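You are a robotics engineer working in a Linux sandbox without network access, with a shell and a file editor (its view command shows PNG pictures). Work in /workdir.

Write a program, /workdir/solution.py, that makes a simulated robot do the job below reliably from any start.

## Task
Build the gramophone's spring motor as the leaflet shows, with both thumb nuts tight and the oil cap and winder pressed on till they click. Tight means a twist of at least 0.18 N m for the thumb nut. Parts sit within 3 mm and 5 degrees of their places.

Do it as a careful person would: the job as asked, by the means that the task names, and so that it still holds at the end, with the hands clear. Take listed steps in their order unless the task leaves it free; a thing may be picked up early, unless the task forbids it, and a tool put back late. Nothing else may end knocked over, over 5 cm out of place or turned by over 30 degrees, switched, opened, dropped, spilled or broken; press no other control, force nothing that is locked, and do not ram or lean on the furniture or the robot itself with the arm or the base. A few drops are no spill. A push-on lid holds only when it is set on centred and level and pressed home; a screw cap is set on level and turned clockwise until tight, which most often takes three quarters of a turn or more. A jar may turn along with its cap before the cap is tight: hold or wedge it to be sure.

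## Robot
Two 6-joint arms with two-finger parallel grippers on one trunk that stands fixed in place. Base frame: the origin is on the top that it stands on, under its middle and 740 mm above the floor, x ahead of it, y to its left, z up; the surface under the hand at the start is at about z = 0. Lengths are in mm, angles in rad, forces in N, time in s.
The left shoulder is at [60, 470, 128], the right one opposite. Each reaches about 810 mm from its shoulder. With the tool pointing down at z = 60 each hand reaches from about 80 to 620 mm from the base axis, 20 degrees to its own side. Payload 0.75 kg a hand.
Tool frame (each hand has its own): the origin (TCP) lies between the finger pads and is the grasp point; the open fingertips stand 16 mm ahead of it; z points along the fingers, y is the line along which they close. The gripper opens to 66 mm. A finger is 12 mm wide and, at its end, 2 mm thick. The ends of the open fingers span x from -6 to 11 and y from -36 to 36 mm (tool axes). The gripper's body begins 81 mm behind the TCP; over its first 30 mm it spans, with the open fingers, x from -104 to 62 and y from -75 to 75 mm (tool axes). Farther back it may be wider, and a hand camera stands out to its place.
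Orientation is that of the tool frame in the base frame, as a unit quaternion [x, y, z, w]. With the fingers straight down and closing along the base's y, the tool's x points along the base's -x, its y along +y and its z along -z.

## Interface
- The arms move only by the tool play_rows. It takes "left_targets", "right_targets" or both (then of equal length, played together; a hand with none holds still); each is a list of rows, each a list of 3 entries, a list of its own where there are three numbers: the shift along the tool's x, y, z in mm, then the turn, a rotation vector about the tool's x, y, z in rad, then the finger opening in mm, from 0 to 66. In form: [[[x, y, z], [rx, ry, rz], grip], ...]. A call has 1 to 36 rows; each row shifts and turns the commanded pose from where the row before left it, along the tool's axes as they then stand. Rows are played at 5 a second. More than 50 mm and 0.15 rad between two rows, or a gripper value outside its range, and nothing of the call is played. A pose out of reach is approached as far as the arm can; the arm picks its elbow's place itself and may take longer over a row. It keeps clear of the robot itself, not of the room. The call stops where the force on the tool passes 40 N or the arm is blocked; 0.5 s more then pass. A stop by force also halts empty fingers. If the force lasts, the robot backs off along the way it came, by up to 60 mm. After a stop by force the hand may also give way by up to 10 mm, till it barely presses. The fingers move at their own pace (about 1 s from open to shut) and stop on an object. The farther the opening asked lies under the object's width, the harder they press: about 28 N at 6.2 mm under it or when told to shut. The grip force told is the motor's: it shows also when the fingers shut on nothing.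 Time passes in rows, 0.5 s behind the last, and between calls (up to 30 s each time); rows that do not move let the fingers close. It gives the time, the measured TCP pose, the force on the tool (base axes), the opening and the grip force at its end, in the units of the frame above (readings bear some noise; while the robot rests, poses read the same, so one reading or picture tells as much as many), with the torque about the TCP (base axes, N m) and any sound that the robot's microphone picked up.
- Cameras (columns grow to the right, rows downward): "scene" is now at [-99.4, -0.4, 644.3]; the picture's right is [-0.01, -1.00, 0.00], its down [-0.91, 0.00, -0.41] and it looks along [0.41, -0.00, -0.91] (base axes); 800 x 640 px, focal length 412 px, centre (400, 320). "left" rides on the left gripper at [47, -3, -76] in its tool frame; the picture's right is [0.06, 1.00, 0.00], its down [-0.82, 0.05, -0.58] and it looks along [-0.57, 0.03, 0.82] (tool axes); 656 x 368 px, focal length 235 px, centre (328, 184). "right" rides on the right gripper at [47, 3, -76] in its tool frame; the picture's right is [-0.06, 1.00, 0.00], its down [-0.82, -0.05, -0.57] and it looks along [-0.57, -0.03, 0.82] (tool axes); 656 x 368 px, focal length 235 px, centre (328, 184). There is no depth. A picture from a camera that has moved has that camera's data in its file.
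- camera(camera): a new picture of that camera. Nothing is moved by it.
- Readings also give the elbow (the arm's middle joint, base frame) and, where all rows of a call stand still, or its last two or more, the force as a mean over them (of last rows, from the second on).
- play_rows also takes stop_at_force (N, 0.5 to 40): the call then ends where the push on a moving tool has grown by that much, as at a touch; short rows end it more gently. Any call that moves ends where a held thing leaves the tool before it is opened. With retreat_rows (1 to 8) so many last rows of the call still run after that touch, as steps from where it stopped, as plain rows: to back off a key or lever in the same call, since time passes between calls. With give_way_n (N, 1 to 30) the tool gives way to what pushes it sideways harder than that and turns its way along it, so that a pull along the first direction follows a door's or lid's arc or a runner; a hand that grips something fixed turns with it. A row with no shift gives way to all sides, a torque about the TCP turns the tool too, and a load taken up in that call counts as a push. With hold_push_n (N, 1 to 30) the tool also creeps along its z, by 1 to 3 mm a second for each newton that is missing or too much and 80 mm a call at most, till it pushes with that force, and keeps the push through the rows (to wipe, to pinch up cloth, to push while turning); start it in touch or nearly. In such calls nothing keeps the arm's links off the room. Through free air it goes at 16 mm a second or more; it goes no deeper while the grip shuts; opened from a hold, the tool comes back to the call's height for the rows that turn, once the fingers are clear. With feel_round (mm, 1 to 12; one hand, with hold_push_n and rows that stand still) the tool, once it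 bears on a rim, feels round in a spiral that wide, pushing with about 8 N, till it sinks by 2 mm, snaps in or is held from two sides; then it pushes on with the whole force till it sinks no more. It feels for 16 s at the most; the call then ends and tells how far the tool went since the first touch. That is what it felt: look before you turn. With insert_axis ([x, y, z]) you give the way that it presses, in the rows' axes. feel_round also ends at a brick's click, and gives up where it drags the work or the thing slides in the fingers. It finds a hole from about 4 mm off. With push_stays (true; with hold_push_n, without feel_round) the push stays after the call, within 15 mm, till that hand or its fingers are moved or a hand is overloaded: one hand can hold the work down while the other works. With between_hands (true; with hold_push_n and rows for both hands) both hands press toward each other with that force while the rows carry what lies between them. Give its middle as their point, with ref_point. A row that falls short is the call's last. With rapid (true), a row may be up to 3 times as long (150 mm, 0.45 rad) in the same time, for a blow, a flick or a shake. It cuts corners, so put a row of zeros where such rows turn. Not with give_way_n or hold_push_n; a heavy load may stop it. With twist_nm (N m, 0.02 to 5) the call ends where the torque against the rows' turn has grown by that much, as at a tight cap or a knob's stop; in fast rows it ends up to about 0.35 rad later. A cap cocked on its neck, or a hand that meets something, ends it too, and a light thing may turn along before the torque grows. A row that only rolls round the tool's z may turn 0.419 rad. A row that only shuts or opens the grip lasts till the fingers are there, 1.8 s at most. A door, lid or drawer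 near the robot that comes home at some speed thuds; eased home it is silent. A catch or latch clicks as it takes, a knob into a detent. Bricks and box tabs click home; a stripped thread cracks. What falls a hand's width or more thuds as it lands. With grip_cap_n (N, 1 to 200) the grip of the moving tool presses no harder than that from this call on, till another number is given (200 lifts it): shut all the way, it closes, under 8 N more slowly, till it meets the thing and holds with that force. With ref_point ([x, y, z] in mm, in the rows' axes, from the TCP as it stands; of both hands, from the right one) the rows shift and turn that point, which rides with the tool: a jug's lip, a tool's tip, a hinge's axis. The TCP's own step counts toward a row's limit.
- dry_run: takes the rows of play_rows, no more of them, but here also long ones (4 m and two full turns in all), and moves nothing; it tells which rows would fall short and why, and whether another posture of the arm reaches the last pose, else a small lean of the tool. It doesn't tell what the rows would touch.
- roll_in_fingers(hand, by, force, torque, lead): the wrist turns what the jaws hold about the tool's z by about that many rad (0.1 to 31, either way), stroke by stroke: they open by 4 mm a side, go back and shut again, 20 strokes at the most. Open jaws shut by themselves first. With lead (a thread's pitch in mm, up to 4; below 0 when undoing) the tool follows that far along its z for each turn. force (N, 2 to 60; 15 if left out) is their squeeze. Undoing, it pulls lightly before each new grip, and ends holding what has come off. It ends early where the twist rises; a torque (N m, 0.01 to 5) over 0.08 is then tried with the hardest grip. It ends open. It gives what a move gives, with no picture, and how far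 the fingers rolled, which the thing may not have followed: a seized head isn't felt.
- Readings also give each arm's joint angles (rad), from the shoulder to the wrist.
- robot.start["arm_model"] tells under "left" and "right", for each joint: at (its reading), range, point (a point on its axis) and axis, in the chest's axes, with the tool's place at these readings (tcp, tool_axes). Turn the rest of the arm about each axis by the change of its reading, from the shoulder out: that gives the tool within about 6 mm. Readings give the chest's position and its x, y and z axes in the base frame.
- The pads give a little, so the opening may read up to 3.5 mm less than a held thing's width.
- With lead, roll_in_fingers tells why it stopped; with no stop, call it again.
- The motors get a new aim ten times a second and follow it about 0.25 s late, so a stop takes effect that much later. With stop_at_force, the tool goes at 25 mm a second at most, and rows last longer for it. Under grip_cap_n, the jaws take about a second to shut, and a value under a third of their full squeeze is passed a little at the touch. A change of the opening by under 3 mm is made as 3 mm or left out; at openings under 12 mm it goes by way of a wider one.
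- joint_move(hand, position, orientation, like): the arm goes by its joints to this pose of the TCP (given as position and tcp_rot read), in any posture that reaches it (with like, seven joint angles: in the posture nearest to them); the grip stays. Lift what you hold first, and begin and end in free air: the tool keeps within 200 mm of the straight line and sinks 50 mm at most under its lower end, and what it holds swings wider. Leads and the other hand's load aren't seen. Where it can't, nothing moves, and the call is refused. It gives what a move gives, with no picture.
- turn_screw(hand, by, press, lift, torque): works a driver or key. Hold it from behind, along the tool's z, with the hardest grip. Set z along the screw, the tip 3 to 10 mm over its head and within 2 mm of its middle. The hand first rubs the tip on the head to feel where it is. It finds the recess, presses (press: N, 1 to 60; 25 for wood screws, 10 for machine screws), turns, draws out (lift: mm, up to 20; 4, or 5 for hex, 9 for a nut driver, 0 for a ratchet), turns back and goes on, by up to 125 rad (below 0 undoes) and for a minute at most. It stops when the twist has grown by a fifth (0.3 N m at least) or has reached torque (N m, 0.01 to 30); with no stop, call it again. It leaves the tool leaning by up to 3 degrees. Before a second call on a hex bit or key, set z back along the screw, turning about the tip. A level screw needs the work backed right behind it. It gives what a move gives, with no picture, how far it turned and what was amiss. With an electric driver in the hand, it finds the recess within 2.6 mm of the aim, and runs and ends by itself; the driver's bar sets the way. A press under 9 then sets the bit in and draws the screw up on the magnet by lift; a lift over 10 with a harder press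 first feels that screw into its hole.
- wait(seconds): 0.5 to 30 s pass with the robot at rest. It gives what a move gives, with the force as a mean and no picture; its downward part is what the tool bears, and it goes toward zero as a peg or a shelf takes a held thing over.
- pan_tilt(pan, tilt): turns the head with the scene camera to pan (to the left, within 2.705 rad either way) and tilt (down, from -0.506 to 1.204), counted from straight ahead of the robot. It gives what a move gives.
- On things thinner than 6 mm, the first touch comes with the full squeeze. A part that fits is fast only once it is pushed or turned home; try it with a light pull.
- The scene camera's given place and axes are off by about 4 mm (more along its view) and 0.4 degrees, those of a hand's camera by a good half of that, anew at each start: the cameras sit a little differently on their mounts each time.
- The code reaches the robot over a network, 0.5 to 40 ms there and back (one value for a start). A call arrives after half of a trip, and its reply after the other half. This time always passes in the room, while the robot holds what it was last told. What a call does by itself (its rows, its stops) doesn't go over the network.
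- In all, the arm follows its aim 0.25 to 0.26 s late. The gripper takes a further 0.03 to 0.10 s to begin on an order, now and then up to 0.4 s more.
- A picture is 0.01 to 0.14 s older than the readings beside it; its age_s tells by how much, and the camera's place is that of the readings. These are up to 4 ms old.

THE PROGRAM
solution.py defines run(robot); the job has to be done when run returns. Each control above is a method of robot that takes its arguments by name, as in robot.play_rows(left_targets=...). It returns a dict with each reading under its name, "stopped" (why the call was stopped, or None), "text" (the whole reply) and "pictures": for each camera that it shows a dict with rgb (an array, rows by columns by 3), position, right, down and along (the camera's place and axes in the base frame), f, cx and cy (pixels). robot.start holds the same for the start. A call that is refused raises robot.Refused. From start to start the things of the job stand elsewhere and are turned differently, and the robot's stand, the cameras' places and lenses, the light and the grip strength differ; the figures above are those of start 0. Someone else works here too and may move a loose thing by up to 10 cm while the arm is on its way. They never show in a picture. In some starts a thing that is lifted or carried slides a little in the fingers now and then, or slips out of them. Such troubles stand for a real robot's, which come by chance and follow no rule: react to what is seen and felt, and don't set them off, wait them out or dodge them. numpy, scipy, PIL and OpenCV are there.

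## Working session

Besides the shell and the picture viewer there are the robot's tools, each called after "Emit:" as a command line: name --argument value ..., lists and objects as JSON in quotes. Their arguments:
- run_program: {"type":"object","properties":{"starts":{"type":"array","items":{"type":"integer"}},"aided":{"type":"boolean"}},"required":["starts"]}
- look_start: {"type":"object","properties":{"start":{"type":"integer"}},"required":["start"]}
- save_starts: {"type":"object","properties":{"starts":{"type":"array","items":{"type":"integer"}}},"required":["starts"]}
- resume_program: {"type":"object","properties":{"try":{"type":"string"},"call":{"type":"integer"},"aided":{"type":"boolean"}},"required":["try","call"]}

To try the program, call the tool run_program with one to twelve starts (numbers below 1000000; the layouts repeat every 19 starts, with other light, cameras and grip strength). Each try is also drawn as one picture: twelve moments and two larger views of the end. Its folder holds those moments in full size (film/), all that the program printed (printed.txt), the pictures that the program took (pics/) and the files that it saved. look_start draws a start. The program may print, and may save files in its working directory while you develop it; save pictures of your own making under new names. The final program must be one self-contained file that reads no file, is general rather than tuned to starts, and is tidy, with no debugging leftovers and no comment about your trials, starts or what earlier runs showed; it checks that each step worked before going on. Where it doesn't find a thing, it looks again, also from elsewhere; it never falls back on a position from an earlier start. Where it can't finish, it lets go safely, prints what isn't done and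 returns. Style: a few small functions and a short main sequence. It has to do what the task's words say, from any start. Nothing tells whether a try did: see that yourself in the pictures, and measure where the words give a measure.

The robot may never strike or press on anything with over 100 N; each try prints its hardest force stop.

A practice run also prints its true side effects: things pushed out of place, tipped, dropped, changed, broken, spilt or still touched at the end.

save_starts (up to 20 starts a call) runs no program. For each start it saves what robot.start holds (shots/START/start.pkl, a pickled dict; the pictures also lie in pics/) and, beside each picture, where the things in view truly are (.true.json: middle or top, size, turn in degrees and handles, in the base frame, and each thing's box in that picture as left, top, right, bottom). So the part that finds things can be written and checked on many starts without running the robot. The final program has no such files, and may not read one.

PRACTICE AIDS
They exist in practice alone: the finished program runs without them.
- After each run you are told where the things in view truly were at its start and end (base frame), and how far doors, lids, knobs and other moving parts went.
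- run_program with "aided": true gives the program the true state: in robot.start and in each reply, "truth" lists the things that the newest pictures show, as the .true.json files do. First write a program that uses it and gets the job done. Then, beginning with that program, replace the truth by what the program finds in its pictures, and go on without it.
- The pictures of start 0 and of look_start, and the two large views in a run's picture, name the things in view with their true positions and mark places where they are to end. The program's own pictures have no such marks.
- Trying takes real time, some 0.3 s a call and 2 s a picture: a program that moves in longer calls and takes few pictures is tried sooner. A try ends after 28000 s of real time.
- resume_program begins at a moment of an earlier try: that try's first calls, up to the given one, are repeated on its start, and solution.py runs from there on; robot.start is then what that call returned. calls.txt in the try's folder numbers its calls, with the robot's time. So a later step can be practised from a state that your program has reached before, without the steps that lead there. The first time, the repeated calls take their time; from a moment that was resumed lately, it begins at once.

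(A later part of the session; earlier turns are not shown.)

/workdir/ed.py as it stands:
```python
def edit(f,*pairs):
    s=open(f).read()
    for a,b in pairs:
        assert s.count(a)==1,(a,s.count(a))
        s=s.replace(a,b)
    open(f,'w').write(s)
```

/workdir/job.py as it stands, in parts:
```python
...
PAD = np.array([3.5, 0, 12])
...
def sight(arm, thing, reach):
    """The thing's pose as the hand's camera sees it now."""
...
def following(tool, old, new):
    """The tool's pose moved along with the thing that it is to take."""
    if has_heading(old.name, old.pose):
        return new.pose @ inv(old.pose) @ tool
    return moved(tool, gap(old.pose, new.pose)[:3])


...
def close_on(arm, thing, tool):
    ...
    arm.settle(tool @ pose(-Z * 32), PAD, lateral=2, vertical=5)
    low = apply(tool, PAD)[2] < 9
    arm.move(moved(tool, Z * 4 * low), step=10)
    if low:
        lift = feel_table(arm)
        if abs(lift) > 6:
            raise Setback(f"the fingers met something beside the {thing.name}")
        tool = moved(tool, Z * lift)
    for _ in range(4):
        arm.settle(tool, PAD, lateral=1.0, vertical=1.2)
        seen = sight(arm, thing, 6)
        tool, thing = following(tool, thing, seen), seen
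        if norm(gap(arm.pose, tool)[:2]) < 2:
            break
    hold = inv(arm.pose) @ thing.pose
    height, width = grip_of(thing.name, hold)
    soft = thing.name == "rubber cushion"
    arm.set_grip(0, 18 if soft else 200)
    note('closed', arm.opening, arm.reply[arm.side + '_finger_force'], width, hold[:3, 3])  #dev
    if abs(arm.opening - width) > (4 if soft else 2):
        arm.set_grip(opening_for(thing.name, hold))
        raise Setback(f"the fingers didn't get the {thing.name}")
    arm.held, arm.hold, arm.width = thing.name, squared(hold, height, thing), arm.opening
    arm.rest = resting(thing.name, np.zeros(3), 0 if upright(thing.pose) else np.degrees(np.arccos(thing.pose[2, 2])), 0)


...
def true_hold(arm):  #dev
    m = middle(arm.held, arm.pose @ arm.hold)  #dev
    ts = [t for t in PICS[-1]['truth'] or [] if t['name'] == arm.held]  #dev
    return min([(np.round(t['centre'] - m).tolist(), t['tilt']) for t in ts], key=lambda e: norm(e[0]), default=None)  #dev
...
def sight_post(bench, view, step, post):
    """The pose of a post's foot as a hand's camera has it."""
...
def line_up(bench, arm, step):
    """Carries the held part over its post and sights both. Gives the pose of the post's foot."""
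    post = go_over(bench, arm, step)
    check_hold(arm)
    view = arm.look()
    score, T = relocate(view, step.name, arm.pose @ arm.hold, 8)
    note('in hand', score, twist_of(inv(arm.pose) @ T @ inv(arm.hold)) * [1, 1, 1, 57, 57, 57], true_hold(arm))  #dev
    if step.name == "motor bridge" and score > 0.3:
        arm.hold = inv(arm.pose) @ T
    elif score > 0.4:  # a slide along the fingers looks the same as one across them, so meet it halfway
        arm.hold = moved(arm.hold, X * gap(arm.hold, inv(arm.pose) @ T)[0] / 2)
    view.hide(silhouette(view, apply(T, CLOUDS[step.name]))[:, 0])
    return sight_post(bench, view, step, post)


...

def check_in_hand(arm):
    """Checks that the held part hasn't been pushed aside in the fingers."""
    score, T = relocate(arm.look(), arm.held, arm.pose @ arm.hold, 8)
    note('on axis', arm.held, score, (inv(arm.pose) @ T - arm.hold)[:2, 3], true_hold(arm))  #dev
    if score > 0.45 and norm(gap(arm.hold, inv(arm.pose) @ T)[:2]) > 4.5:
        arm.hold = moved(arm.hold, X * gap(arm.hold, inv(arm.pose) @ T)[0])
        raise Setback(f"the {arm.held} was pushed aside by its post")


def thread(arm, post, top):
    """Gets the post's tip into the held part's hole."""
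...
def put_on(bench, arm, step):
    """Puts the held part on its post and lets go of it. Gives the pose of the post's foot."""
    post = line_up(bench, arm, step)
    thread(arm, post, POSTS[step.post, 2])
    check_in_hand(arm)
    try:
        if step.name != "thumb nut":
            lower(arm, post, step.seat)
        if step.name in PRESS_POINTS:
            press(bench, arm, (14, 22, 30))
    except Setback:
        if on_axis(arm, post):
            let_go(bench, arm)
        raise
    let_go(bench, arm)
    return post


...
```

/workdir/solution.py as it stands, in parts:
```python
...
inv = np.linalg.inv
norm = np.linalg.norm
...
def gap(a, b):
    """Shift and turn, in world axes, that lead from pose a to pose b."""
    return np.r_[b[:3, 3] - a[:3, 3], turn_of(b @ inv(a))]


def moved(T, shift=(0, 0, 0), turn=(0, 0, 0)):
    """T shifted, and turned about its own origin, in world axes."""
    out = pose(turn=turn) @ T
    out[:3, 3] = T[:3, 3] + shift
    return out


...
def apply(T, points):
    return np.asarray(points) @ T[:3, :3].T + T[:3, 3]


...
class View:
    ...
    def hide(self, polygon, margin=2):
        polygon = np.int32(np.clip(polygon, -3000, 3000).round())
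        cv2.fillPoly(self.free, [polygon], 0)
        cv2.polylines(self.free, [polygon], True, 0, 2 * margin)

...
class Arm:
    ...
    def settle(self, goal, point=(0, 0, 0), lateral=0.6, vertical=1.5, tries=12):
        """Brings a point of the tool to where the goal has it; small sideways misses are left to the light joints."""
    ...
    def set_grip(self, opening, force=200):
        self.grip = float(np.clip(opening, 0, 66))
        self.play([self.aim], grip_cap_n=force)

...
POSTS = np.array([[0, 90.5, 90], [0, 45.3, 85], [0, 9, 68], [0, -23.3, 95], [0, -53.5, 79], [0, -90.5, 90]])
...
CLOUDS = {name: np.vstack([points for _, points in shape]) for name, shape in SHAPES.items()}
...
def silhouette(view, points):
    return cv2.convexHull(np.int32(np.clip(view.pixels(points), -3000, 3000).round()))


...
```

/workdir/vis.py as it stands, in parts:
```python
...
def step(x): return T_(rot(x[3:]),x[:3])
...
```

```bash
cd /workdir && python3 - <<'E'
from ed import edit
edit('job.py',
('''    for _ in range(4):
        arm.settle(tool, PAD, lateral=1.0, vertical=1.2)
        seen = sight(arm, thing, 6)
        tool, thing = following(tool, thing, seen), seen
        if norm(gap(arm.pose, tool)[:2]) < 2:
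            break
''','''    soft = thing.name == "rubber cushion"
    for _ in range(4):
        arm.settle(tool, PAD, lateral=0.8 if soft else 1.0, vertical=1.2)
        seen = sight(arm, thing, 6)
        tool, thing = following(tool, thing, seen), seen
        if norm(gap(arm.pose, tool)[:2]) < (1.2 if soft else 2):
            break
'''),
('''    soft = thing.name == "rubber cushion"
    arm.set_grip(0, 18 if soft else 200)''','''    arm.set_grip(0, 18 if soft else 200)'''),
('''    """Carries the held part over its post and sights both. Gives the pose of the post's foot."""''',
 '''    """Carries the held part over its post and sights both. Gives the poses of the post's foot and of the part in the hand."""'''),
('''    if step.name == "motor bridge" and score > 0.3:
        arm.hold = inv(arm.pose) @ T
    elif score > 0.4:  # a slide along the fingers looks the same as one across them, so meet it halfway
        arm.hold = moved(arm.hold, X * gap(arm.hold, inv(arm.pose) @ T)[0] / 2)
    view.hide(silhouette(view, apply(T, CLOUDS[step.name]))[:, 0])
    return sight_post(bench, view, step, post)
''','''    seen = inv(arm.pose) @ T if score > (0.3 if step.name == "motor bridge" else 0.4) else arm.hold
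    # A small part's slide along the fingers looks the same as one across them, so it is met halfway.
    arm.hold = seen if step.name == "motor bridge" else moved(arm.hold, X * gap(arm.hold, seen)[0] / 2)
    view.hide(silhouette(view, apply(T, CLOUDS[step.name]))[:, 0])
    return sight_post(bench, view, step, post), seen
'''),
('''def check_in_hand(arm):
    """Checks that the held part hasn't been pushed aside in the fingers."""
''','''def check_in_hand(arm, seen):
    """Checks that the held part hasn't been pushed aside or tipped in the fingers since it was seen there."""
'''),
('''(inv(arm.pose) @ T - arm.hold)[:2, 3], true_hold(arm))  #dev
    if score > 0.45 and norm(gap(arm.hold, inv(arm.pose) @ T)[:2]) > 4.5:
''','''(inv(arm.pose) @ T - seen)[:2, 3], true_hold(arm))  #dev
    if score > 0.45 and norm(gap(seen, inv(arm.pose) @ T)[:2]) > (1.3 if arm.held == "rubber cushion" else 3.5):
'''),
('''    post = line_up(bench, arm, step)
    thread(arm, post, POSTS[step.post, 2])
    check_in_hand(arm)
''','''    post, seen = line_up(bench, arm, step)
    thread(arm, post, POSTS[step.post, 2])
    check_in_hand(arm, seen)
'''))
E
cp stub.py solution.py
```

```text
(no output)
```

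Emit:
run_program --starts '[139,145,137,142,138,2,119,149,150,151]' --aided true

```text
start 139: the program ran to its end; ended at 1271 s after 1089 calls; force stops 0; side effects: none; picture: runs/038_start139/film.png
truly, at the start (base frame, mm): fibre wheel middle [55.0, 123.0, 19.0], turned -164.0 degrees; spring barrel middle [79.0, 316.0, 13.0], turned 143.0 degrees; brass wheel middle [359.0, 337.0, 20.0], turned -47.0 degrees; ratchet middle [53.0, -71.0, 8.0], turned -15.0 degrees; governor middle [42.0, 216.0, 20.0], turned 125.0 degrees; motor bridge middle [283.0, -232.0, 27.0], turned -90.0 degrees; pillar middle [315.0, 29.0, 21.0], turned 84.0 degrees; rubber cushion middle [95.0, -344.0, 5.0], turned 56.0 degrees; pillar middle [107.0, -252.0, 21.0], turned 109.0 degrees; rubber cushion middle [392.0, 140.0, 5.0], turned 66.0 degrees; turntable hub middle [162.0, 339.0, 9.0], turned 34.0 degrees; thumb nut middle [408.0, -224.0, 7.0], turned -110.0 degrees; thumb nut middle [198.0, -240.0, 7.0], turned 56.0 degrees; oil cap middle [125.0, -173.0, 9.0], turned 25.0 degrees; winder middle [297.0, 138.0, 9.0], turned -70.0 degrees; bridge rest middle [283.0, -232.0, 11.0], turned -90.0 degrees
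truly, at the end (base frame, mm): fibre wheel middle [200.0, 27.0, 37.0], turned -177.0 degrees; spring barrel middle [201.0, 95.0, 31.0], turned -171.0 degrees; brass wheel middle [201.0, 58.0, 38.0], turned -106.0 degrees; governor middle [198.0, -5.0, 38.0], turned 122.0 degrees; motor bridge middle [200.0, 50.0, 64.0], turned -90.0 degrees; pillar middle [201.0, 140.0, 39.0], turned 68.0 degrees; rubber cushion middle [200.0, -40.0, 73.0], turned -7.0 degrees; pillar middle [200.0, -40.0, 39.0], turned 123.0 degrees; turntable hub middle [200.0, 27.0, 77.0], turned 4.0 degrees; thumb nut middle [201.0, 140.0, 84.0], turned -157.0 degrees; thumb nut middle [200.0, -40.0, 84.0], turned 61.0 degrees; oil cap middle [200.0, -3.0, 78.0], turned 40.0 degrees; winder middle [201.0, 95.0, 89.0], turned 90.0 degrees; wheel board middle [296.0, 313.0, 13.0], turned -79.0 degrees; bridge rest middle [282.0, -232.0, 11.0], turned -90.0 degrees; mug middle [570.0, -480.0, 48.0], turned -78.0 degrees
Setback with the spring barrel: the spring barrel isn't where it was seen
Setback with the thumb nut: the thumb nut was pushed aside by its post
Setback with the thumb nut: it isn't on its post

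start 145: the program ran to its end; ended at 1081 s after 854 calls; force stops 0; side effects: none; picture: runs/038_start145/film.png
truly, at the start (base frame, mm): fibre wheel middle [484.0, 301.0, 19.0], turned 157.0 degrees; spring barrel middle [93.0, 254.0, 13.0], turned -56.0 degrees; brass wheel middle [9.0, 250.0, 20.0], turned -20.0 degrees; ratchet middle [155.0, 329.0, 8.0], turned -138.0 degrees; governor middle [198.0, 428.0, 20.0], turned 38.0 degrees; motor bridge middle [287.0, -231.0, 27.0], turned -92.0 degrees; pillar middle [153.0, -301.0, 21.0], turned 100.0 degrees; rubber cushion middle [422.0, -291.0, 5.0], turned 156.0 degrees; pillar middle [81.0, -5.0, 21.0], turned -23.0 degrees; rubber cushion middle [390.0, 48.0, 5.0], turned 51.0 degrees; turntable hub middle [127.0, -161.0, 9.0], turned -4.0 degrees; thumb nut middle [313.0, 155.0, 7.0], turned 7.0 degrees; thumb nut middle [296.0, -63.0, 7.0], turned 76.0 degrees; oil cap middle [182.0, -140.0, 9.0], turned -54.0 degrees; winder middle [54.0, -247.0, 9.0], turned 123.0 degrees; motor bed middle [200.0, 50.0, 48.0], turned -90.0 degrees
truly, at the end (base frame, mm): fibre wheel middle [200.0, 27.0, 37.0], turned -9.0 degrees; spring barrel middle [200.0, 95.0, 31.0], turned -73.0 degrees; brass wheel middle [199.0, 59.0, 38.0], turned -6.0 degrees; governor middle [201.0, 0.0, 38.0], turned -23.0 degrees; motor bridge middle [200.0, 51.0, 64.0], turned -90.0 degrees; pillar middle [200.0, -40.0, 39.0], turned 130.0 degrees; rubber cushion middle [200.0, -40.0, 73.0], turned -22.0 degrees; pillar middle [200.0, 140.0, 39.0], turned -10.0 degrees; turntable hub middle [200.0, 27.0, 77.0], turned 12.0 degrees; thumb nut middle [200.0, 140.0, 84.0], turned -63.0 degrees;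 thumb nut middle [200.0, -40.0, 84.0], turned 115.0 degrees; oil cap middle [200.0, -3.0, 78.0], turned -36.0 degrees; winder middle [200.0, 95.0, 89.0], turned 90.0 degrees; wheel board middle [280.0, 295.0, 13.0], turned -90.0 degrees; bridge rest middle [287.0, -231.0, 11.0], turned -92.0 degrees; mug middle [570.0, -480.0, 48.0], turned -78.0 degrees

start 137: the program ran to its end; ended at 1173 s after 966 calls; force stops 0; side effects: none; picture: runs/038_start137/film.png
truly, at the start (base frame, mm): fibre wheel middle [57.0, 289.0, 19.0], turned 77.0 degrees; spring barrel middle [150.0, 250.0, 13.0], turned -134.0 degrees; brass wheel middle [290.0, 173.0, 32.0], turned 109.0 degrees; ratchet middle [100.0, -31.0, 8.0], turned 42.0 degrees; governor middle [51.0, 219.0, 20.0], turned -154.0 degrees; motor bridge middle [195.0, -251.0, 27.0], turned -99.0 degrees; pillar middle [398.0, -46.0, 21.0], turned -158.0 degrees; rubber cushion middle [390.0, 60.0, 5.0], turned 130.0 degrees; pillar middle [98.0, -172.0, 21.0], turned 179.0 degrees; rubber cushion middle [18.0, -191.0, 5.0], turned 11.0 degrees; turntable hub middle [328.0, -53.0, 9.0], turned -63.0 degrees; thumb nut middle [104.0, -234.0, 7.0], turned -142.0 degrees; thumb nut middle [80.0, -114.0, 7.0], turned -27.0 degrees; oil cap middle [341.0, 36.0, 9.0], turned -46.0 degrees; winder middle [34.0, -281.0, 9.0], turned -142.0 degrees; leaflet middle [533.0, 39.0, 133.0], turned -91.0 degrees
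truly, at the end (base frame, mm): fibre wheel middle [200.0, -23.0, 37.0], turned 77.0 degrees; spring barrel middle [200.0, 45.0, 31.0], turned -149.0 degrees; brass wheel middle [200.0, 9.0, 38.0], turned 65.0 degrees; governor middle [201.0, -56.0, 38.0], turned -158.0 degrees; motor bridge middle [200.0, 0.0, 64.0], turned -90.0 degrees; pillar middle [200.0, -90.0, 39.0], turned 159.0 degrees; pillar middle [200.0, 90.0, 39.0], turned 160.0 degrees; rubber cushion middle [200.0, -90.0, 73.0], turned -7.0 degrees; turntable hub middle [200.0, -23.0, 77.0], turned -32.0 degrees; thumb nut middle [200.0, -90.0, 84.0], turned -152.0 degrees; thumb nut middle [200.0, 90.0, 84.0], turned -149.0 degrees; oil cap middle [200.0, -53.0, 78.0], turned -75.0 degrees; winder middle [200.0, 45.0, 89.0], turned 90.0 degrees; wheel board middle [283.0, 238.0, 13.0], turned -73.0 degrees; bridge rest middle [195.0, -251.0, 11.0], turned -99.0 degrees; mug middle [570.0, -530.0, 48.0], turned -78.0 degrees
Setback with the rubber cushion: the rubber cushion was pushed aside by its post
Setback with the rubber cushion: it isn't on its post

start 142: the program ran to its end; ended at 783 s after 570 calls; force stops 0; side effects: gm middle is still touched; picture: runs/038_start142/film.png
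truly, at the start (base frame, mm): fibre wheel middle [62.0, 177.0, 19.0], turned -162.0 degrees; spring barrel middle [175.0, 268.0, 13.0], turned 63.0 degrees; brass wheel middle [329.0, 272.0, 20.0], turned -61.0 degrees; governor middle [90.0, -8.0, 20.0], turned -8.0 degrees; motor bridge middle [333.0, -285.0, 27.0], turned -93.0 degrees; pillar middle [309.0, -142.0, 21.0], turned -81.0 degrees; rubber cushion middle [17.0, -197.0, 5.0], turned 123.0 degrees; pillar middle [259.0, -156.0, 21.0], turned -141.0 degrees; rubber cushion middle [58.0, -299.0, 5.0], turned 82.0 degrees; turntable hub middle [40.0, -78.0, 9.0], turned -93.0 degrees; thumb nut middle [292.0, 58.0, 7.0], turned 78.0 degrees; thumb nut middle [98.0, -181.0, 7.0], turned 109.0 degrees; oil cap middle [165.0, -393.0, 9.0], turned -10.0 degrees; winder middle [149.0, -316.0, 9.0], turned -57.0 degrees; leaflet middle [506.0, 81.0, 133.0], turned -97.0 degrees; bridge rest middle [333.0, -285.0, 11.0], turned -93.0 degrees
truly, at the end (base frame, mm): fibre wheel middle [200.0, -23.0, 37.0], turned -162.0 degrees; spring barrel middle [200.0, 45.0, 31.0], turned 35.0 degrees; brass wheel middle [225.0, 109.0, 242.0], turned 86.0 degrees; ratchet middle [200.0, 45.0, 51.0], turned -80.0 degrees; governor middle [90.0, -8.0, 20.0], turned -8.0 degrees; motor bridge middle [333.0, -285.0, 27.0], turned -93.0 degrees; pillar middle [309.0, -142.0, 21.0], turned -81.0 degrees; rubber cushion middle [17.0, -197.0, 5.0], turned 123.0 degrees; pillar middle [259.0, -156.0, 21.0], turned -141.0 degrees; rubber cushion middle [58.0, -299.0, 5.0], turned 82.0 degrees; turntable hub middle [40.0, -78.0, 9.0], turned -93.0 degrees; thumb nut middle [292.0, 58.0, 7.0], turned 78.0 degrees; thumb nut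 middle [98.0, -181.0, 7.0], turned 109.0 degrees; oil cap middle [165.0, -393.0, 9.0], turned -10.0 degrees; winder middle [149.0, -316.0, 9.0], turned -57.0 degrees; motor bed middle [200.0, 0.0, 48.0], turned -90.0 degrees
Setback with the brass wheel: the brass wheel isn't where it was seen
Setback with the brass wheel: no way to the arm's resting place
Setback with the brass wheel: no way to the arm's resting place
Setback with the brass wheel: a pose is out of the arm's reach
Setback with the brass wheel: a pose is out of the arm's reach
Setback with the brass wheel: a pose is out of the arm's reach
Setback with the brass wheel: a pose is out of the arm's reach
Setback with the brass wheel: a pose is out of the arm's reach
Setback with the brass wheel: a pose is out of the arm's reach
Setback with the brass wheel: a pose is out of the arm's reach
Setback with the brass wheel: a pose is out of the arm's reach
Setback with the brass wheel: a pose is out of the arm's reach
Setback with the brass wheel: a pose is out of the arm's reach
Setback with the brass wheel: a pose is out of the arm's reach
Setback with the brass wheel: a pose is out of the arm's reach
Setback with the brass wheel: a pose is out of the arm's reach
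Setback with the brass wheel: a pose is out of the arm's reach
Setback with the brass wheel: a pose is out of the arm's reach
Setback with the brass wheel: a pose is out of the arm's reach
Setback with the brass wheel: a pose is out of the arm's reach
      ~~~~~~~~~^^^^^^^^
  File "/workdir/job.py", line 864, in carry_out
    raise Setback(f"{step.name} on post {step.post + 1}: {trouble or 'it never got into the right hand'}")
core.Setback: brass wheel on post 3: a pose is out of the arm's reach

start 138: the program ran to its end; ended at 1304 s after 1025 calls; force stops 0; side effects: none; picture: runs/038_start138/film.png
truly, at the start (base frame, mm): fibre wheel middle [49.0, 169.0, 19.0], turned -95.0 degrees; spring barrel middle [228.0, 375.0, 13.0], turned 84.0 degrees; brass wheel middle [359.0, 199.0, 20.0], turned 120.0 degrees; ratchet middle [335.0, -6.0, 8.0], turned -86.0 degrees; governor middle [121.0, 345.0, 20.0], turned -11.0 degrees; motor bridge middle [336.0, -275.0, 27.0], turned -76.0 degrees; pillar middle [380.0, 52.0, 21.0], turned 71.0 degrees; rubber cushion middle [313.0, -124.0, 5.0], turned 21.0 degrees; pillar middle [205.0, -280.0, 21.0], turned -46.0 degrees; rubber cushion middle [224.0, -358.0, 5.0], turned -171.0 degrees; turntable hub middle [180.0, 172.0, 9.0], turned -15.0 degrees; thumb nut middle [297.0, -79.0, 7.0], turned -11.0 degrees; thumb nut middle [3.0, -147.0, 7.0], turned 9.0 degrees; oil cap middle [274.0, 143.0, 9.0], turned -16.0 degrees; winder middle [81.0, -285.0, 9.0], turned 20.0 degrees; leaflet middle [523.0, 44.0, 133.0], turned -94.0 degrees
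truly, at the end (base frame, mm): fibre wheel middle [200.0, -23.0, 37.0], turned -95.0 degrees; spring barrel middle [200.0, 45.0, 31.0], turned 23.0 degrees; brass wheel middle [200.0, 9.0, 38.0], turned 75.0 degrees; governor middle [197.0, -55.0, 38.0], turned 113.0 degrees; motor bridge middle [200.0, 0.0, 64.0], turned -90.0 degrees; pillar middle [200.0, 90.0, 39.0], turned 67.0 degrees; pillar middle [200.0, -90.0, 39.0], turned -1.0 degrees; rubber cushion middle [200.0, -90.0, 73.0], turned -112.0 degrees; turntable hub middle [200.0, -23.0, 77.0], turned -60.0 degrees; thumb nut middle [200.0, 90.0, 84.0], turned -34.0 degrees; thumb nut middle [200.0, -90.0, 84.0], turned -67.0 degrees; oil cap middle [200.0, -53.0, 78.0], turned -1.0 degrees; winder middle [200.0, 45.0, 89.0], turned 90.0 degrees; bridge rest middle [336.0, -275.0, 11.0], turned -76.0 degrees; wheel board middle [280.0, 245.0, 13.0], turned -90.0 degrees; mug middle [570.0, -530.0, 48.0], turned -78.0 degrees
Setback with the governor: stopped in row 3 (left hand): the held thing left the tool; the commanded pose is now the measured one
Setback with the rubber cushion: the rubber cushion isn't where it was seen
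Setback with the thumb nut: stopped in row 4 (right hand): the held thing left the tool; the commanded pose is now the measured one

start 2: the program ran to its end; ended at 1304 s after 1022 calls; force stops 0; side effects: none; picture: runs/038_start2/film.png
truly, at the start (base frame, mm): fibre wheel middle [84.0, 312.0, 19.0], turned 46.0 degrees; spring barrel middle [196.0, 275.0, 13.0], turned -99.0 degrees; brass wheel middle [277.0, 318.0, 32.0], turned -138.0 degrees; ratchet middle [455.0, 390.0, 8.0], turned 3.0 degrees; governor middle [354.0, 220.0, 20.0], turned -93.0 degrees; motor bridge middle [298.0, -146.0, 27.0], turned -89.0 degrees; pillar middle [-4.0, -249.0, 21.0], turned 155.0 degrees; rubber cushion middle [176.0, -300.0, 5.0], turned -150.0 degrees; pillar middle [109.0, -151.0, 21.0], turned -140.0 degrees; rubber cushion middle [380.0, -153.0, 5.0], turned 127.0 degrees; turntable hub middle [326.0, 87.0, 9.0], turned 43.0 degrees; thumb nut middle [68.0, -196.0, 7.0], turned -67.0 degrees; thumb nut middle [131.0, -237.0, 7.0], turned -16.0 degrees; oil cap middle [108.0, 100.0, 9.0], turned 64.0 degrees; winder middle [36.0, 159.0, 9.0], turned -53.0 degrees; bridge rest middle [298.0, -146.0, 11.0], turned -89.0 degrees
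truly, at the end (base frame, mm): fibre wheel middle [200.0, 77.0, 37.0], turned 35.0 degrees; spring barrel middle [200.0, 145.0, 31.0], turned -144.0 degrees; brass wheel middle [200.0, 109.0, 38.0], turned 164.0 degrees; governor middle [202.0, 45.0, 38.0], turned -137.0 degrees; motor bridge middle [200.0, 100.0, 64.0], turned -90.0 degrees; pillar middle [200.0, 10.0, 39.0], turned 172.0 degrees; rubber cushion middle [200.0, 10.0, 73.0], turned 113.0 degrees; pillar middle [200.0, 190.0, 39.0], turned 178.0 degrees; turntable hub middle [200.0, 77.0, 77.0], turned 13.0 degrees; thumb nut middle [200.0, 190.0, 84.0], turned -147.0 degrees; thumb nut middle [200.0, 10.0, 84.0], turned -25.0 degrees; oil cap middle [200.0, 47.0, 78.0], turned -13.0 degrees; winder middle [200.0, 145.0, 89.0], turned 90.0 degrees; wheel board middle [280.0, 345.0, 13.0], turned -90.0 degrees; mug middle [570.0, -430.0, 48.0], turned -78.0 degrees; bridge rest middle [298.0, -146.0, 11.0], turned -89.0 degrees

start 119: the program ran to its end; ended at 1186 s after 952 calls; force stops 0; side effects: none; picture: runs/038_start119/film.png
truly, at the start (base frame, mm): fibre wheel middle [49.0, 169.0, 19.0], turned -95.0 degrees; spring barrel middle [228.0, 375.0, 13.0], turned 84.0 degrees; brass wheel middle [359.0, 199.0, 20.0], turned 120.0 degrees; ratchet middle [335.0, -6.0, 8.0], turned -86.0 degrees; governor middle [121.0, 345.0, 20.0], turned -11.0 degrees; motor bridge middle [336.0, -275.0, 27.0], turned -76.0 degrees; pillar middle [380.0, 52.0, 21.0], turned 71.0 degrees; rubber cushion middle [313.0, -124.0, 5.0], turned 21.0 degrees; pillar middle [205.0, -280.0, 21.0], turned -46.0 degrees; rubber cushion middle [224.0, -358.0, 5.0], turned -171.0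 degrees; turntable hub middle [180.0, 172.0, 9.0], turned -15.0 degrees; thumb nut middle [297.0, -79.0, 7.0], turned -11.0 degrees; thumb nut middle [3.0, -147.0, 7.0], turned 9.0 degrees; oil cap middle [274.0, 143.0, 9.0], turned -16.0 degrees; winder middle [81.0, -285.0, 9.0], turned 20.0 degrees; bridge rest middle [336.0, -275.0, 11.0], turned -76.0 degrees
truly, at the end (base frame, mm): fibre wheel middle [200.0, -23.0, 37.0], turned -95.0 degrees; spring barrel middle [200.0, 45.0, 31.0], turned -14.0 degrees; brass wheel middle [200.0, 9.0, 38.0], turned 75.0 degrees; governor middle [197.0, -54.0, 38.0], turned 112.0 degrees; motor bridge middle [200.0, 0.0, 64.0], turned -90.0 degrees; pillar middle [200.0, 90.0, 39.0], turned 67.0 degrees; pillar middle [200.0, -90.0, 39.0], turned -22.0 degrees; rubber cushion middle [200.0, -90.0, 73.0], turned -113.0 degrees; turntable hub middle [200.0, -23.0, 77.0], turned -60.0 degrees; thumb nut middle [200.0, 90.0, 84.0], turned -33.0 degrees; thumb nut middle [200.0, -90.0, 84.0], turned -57.0 degrees; oil cap middle [200.0, -53.0, 78.0], turned 178.0 degrees; winder middle [200.0, 45.0, 89.0], turned 90.0 degrees; bridge rest middle [336.0, -275.0, 11.0], turned -76.0 degrees; wheel board middle [280.0, 245.0, 13.0], turned -90.0 degrees; mug middle [570.0, -530.0, 48.0], turned -78.0 degrees
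Setback with the spring barrel: the spring barrel isn't where it was seen
Setback with the oil cap: the oil cap isn't where it was seen

start 149: the program ran to its end; ended at 1213 s after 987 calls; force stops 0; side effects: none; picture: runs/038_start149/film.png
truly, at the start (base frame, mm): fibre wheel middle [135.0, 237.0, 19.0], turned -161.0 degrees; spring barrel middle [182.0, 360.0, 13.0], turned -177.0 degrees; brass wheel middle [91.0, 133.0, 20.0], turned -153.0 degrees; ratchet middle [197.0, 186.0, 8.0], turned 119.0 degrees; governor middle [9.0, 205.0, 20.0], turned -172.0 degrees; motor bridge middle [254.0, -300.0, 27.0], turned -98.0 degrees; pillar middle [88.0, -275.0, 21.0], turned 33.0 degrees; rubber cushion middle [336.0, -47.0, 5.0], turned 87.0 degrees; pillar middle [2.0, -106.0, 21.0], turned 1.0 degrees; rubber cushion middle [337.0, -6.0, 5.0], turned -92.0 degrees; turntable hub middle [121.0, -199.0, 9.0], turned -85.0 degrees; thumb nut middle [156.0, -321.0, 7.0], turned 19.0 degrees; thumb nut middle [43.0, -195.0, 7.0], turned -83.0 degrees; oil cap middle [319.0, 73.0, 9.0], turned 82.0 degrees; winder middle [354.0, -266.0, 9.0], turned 74.0 degrees; leaflet middle [494.0, 49.0, 133.0], turned -93.0 degrees
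truly, at the end (base frame, mm): fibre wheel middle [201.0, -23.0, 37.0], turned -175.0 degrees; spring barrel middle [201.0, 44.0, 31.0], turned 136.0 degrees; brass wheel middle [201.0, 9.0, 38.0], turned -153.0 degrees; governor middle [202.0, -56.0, 38.0], turned -157.0 degrees; motor bridge middle [201.0, 0.0, 64.0], turned -90.0 degrees; pillar middle [200.0, -90.0, 39.0], turned 49.0 degrees; rubber cushion middle [200.0, -91.0, 73.0], turned 68.0 degrees; pillar middle [202.0, 90.0, 39.0], turned 23.0 degrees; turntable hub middle [201.0, -23.0, 77.0], turned -73.0 degrees; thumb nut middle [200.0, -91.0, 84.0], turned 26.0 degrees; thumb nut middle [201.0, 89.0, 84.0], turned -159.0 degrees; oil cap middle [200.0, -54.0, 78.0], turned 55.0 degrees; winder middle [201.0, 44.0, 89.0], turned 90.0 degrees; bridge rest middle [254.0, -300.0, 11.0], turned -98.0 degrees; wheel board middle [280.0, 245.0, 13.0], turned -90.0 degrees; mug middle [570.0, -530.0, 48.0], turned -78.0 degrees

start 150: the program ran to its end; ended at 1198 s after 990 calls; force stops 0; side effects: none; picture: runs/038_start150/film.png
truly, at the start (base frame, mm): fibre wheel middle [111.0, 309.0, 19.0], turned -115.0 degrees; spring barrel middle [33.0, 219.0, 13.0], turned -122.0 degrees; brass wheel middle [314.0, 298.0, 20.0], turned 116.0 degrees; ratchet middle [93.0, 112.0, 8.0], turned 127.0 degrees; governor middle [364.0, 141.0, 20.0], turned -172.0 degrees; motor bridge middle [285.0, -265.0, 27.0], turned -90.0 degrees; pillar middle [53.0, -110.0, 21.0], turned 36.0 degrees; rubber cushion middle [148.0, -254.0, 5.0], turned -90.0 degrees; pillar middle [112.0, -206.0, 21.0], turned -12.0 degrees; rubber cushion middle [88.0, -248.0, 5.0], turned 59.0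 degrees; turntable hub middle [291.0, 95.0, 9.0], turned -112.0 degrees; thumb nut middle [358.0, -42.0, 7.0], turned -8.0 degrees; thumb nut middle [9.0, -237.0, 7.0], turned 131.0 degrees; oil cap middle [308.0, 47.0, 9.0], turned 49.0 degrees; winder middle [95.0, -2.0, 9.0], turned -11.0 degrees; leaflet middle [507.0, -17.0, 133.0], turned -89.0 degrees
truly, at the end (base frame, mm): fibre wheel middle [200.0, -23.0, 37.0], turned -84.0 degrees; spring barrel middle [200.0, 45.0, 31.0], turned -122.0 degrees; brass wheel middle [200.0, 9.0, 38.0], turned 48.0 degrees; governor middle [200.0, -56.0, 38.0], turned 178.0 degrees; motor bridge middle [200.0, 0.0, 64.0], turned -90.0 degrees; pillar middle [200.0, 90.0, 39.0], turned -23.0 degrees; rubber cushion middle [200.0, -90.0, 73.0], turned -68.0 degrees; pillar middle [200.0, -90.0, 39.0], turned 3.0 degrees; turntable hub middle [200.0, -23.0, 77.0], turned -167.0 degrees; thumb nut middle [200.0, 90.0, 84.0], turned -94.0 degrees; thumb nut middle [200.0, -90.0, 84.0], turned 87.0 degrees; oil cap middle [200.0, -53.0, 78.0], turned 19.0 degrees; winder middle [200.0, 45.0, 89.0], turned 90.0 degrees; bridge rest middle [285.0, -265.0, 11.0], turned -90.0 degrees; wheel board middle [219.0, 239.0, 13.0], turned -115.0 degrees; mug middle [570.0, -530.0, 48.0], turned -78.0 degrees
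Setback with the fibre wheel: the fibre wheel isn't where it was seen
Setback with the winder: the hands can't meet

start 151: the program ran to its end; ended at 1235 s after 1073 calls; force stops 0; side effects: none; picture: runs/038_start151/film.png
truly, at the start (base frame, mm): fibre wheel middle [260.0, 400.0, 19.0], turned 73.0 degrees; spring barrel middle [164.0, 238.0, 13.0], turned -33.0 degrees; brass wheel middle [352.0, 100.0, 20.0], turned -40.0 degrees; ratchet middle [101.0, 167.0, 8.0], turned 103.0 degrees; governor middle [304.0, 268.0, 32.0], turned -148.0 degrees; motor bridge middle [305.0, -275.0, 27.0], turned -85.0 degrees; pillar middle [378.0, 6.0, 21.0], turned 81.0 degrees; rubber cushion middle [313.0, 34.0, 5.0], turned -32.0 degrees; pillar middle [318.0, -67.0, 21.0], turned -55.0 degrees; rubber cushion middle [175.0, -250.0, 5.0], turned 49.0 degrees; turntable hub middle [25.0, -122.0, 9.0], turned -45.0 degrees; thumb nut middle [76.0, -303.0, 7.0], turned 180.0 degrees; thumb nut middle [55.0, -255.0, 7.0], turned -165.0 degrees; oil cap middle [128.0, -298.0, 9.0], turned -170.0 degrees; winder middle [169.0, -176.0, 9.0], turned -32.0 degrees; leaflet middle [514.0, -70.0, 133.0], turned -88.0 degrees
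truly, at the end (base frame, mm): fibre wheel middle [200.0, -23.0, 37.0], turned -1.0 degrees; spring barrel middle [200.0, 45.0, 31.0], turned -63.0 degrees; brass wheel middle [200.0, 9.0, 38.0], turned -85.0 degrees; governor middle [199.0, -56.0, 38.0], turned 158.0 degrees; motor bridge middle [199.0, 0.0, 64.0], turned -90.0 degrees; pillar middle [200.0, -90.0, 39.0], turned 112.0 degrees; pillar middle [200.0, 90.0, 39.0], turned -99.0 degrees; rubber cushion middle [200.0, -90.0, 73.0], turned 68.0 degrees; turntable hub middle [200.0, -23.0, 77.0], turned 76.0 degrees; thumb nut middle [200.0, -90.0, 84.0], turned -159.0 degrees; thumb nut middle [200.0, 90.0, 84.0], turned 115.0 degrees; oil cap middle [200.0, -53.0, 78.0], turned -155.0 degrees; winder middle [200.0, 45.0, 89.0], turned 90.0 degrees; bridge rest middle [305.0, -275.0, 11.0], turned -85.0 degrees; wheel board middle [274.0, 229.0, 13.0], turned -85.0 degrees; mug middle [570.0, -530.0, 48.0], turned -78.0 degrees
Setback with the pillar: stopped in row 3 (right hand): the held thing left the tool; the commanded pose is now the measured one
Setback with the pillar: stopped in row 3 (left hand): the held thing left the tool; the commanded pose is now the measured one
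```

```bash
cd /workdir && ls && wc -l core.py parts.py calib.py room.py job.py && ls runs/038_start142 | head -50
```

```text
__pycache__
a1.py
a10.py
a11.py
a12.py
a13.py
a14.py
a15.py
a16.py
a17.py
a18.py
a19.py
a2.py
a20.py
a21.py
a22.py
a23.py
a24.py
a25.py
a26.py
a27.py
a28.py
a3.py
a4.py
a5.py
a6.py
a7.py
a8.py
a9.py
b1.py
b2.py
b3.py
b4.py
b5.py
b6.py
bak
build.py
c1.py
c2.py
c3.py
c4.py
c5.py
c6.py
c7.py
c8.py
calib.py
core.py
d1.py
d2.py
d3.py
d4.py
d5.py
data.py
dev.py
e1.py
e2.py
e3.py
e4.py
e5.py
e6.py
e7.py
ed.py
exp10.py
f1.py
f2.py
final_v1.py
final_v2.py
final_v3.py
job.py
kin.py
lg.sh
lint.py
logs.py
mont.py
parts.py
pics
pv.py
pw.py
rep.py
resume.txt
room.py
runs
shots
show.py
solution.py
start0
stub.py
upto.txt
vis.py
w
  471 core.py
  259 parts.py
   57 calib.py
  195 room.py
  885 job.py
 1867 total
calls.txt
film
film.png
log.pkl
log.txt
pics
printed.txt
solution.py
state0_119.pkl
state1_153.pkl
state2_193.pkl
state3_362.pkl
```

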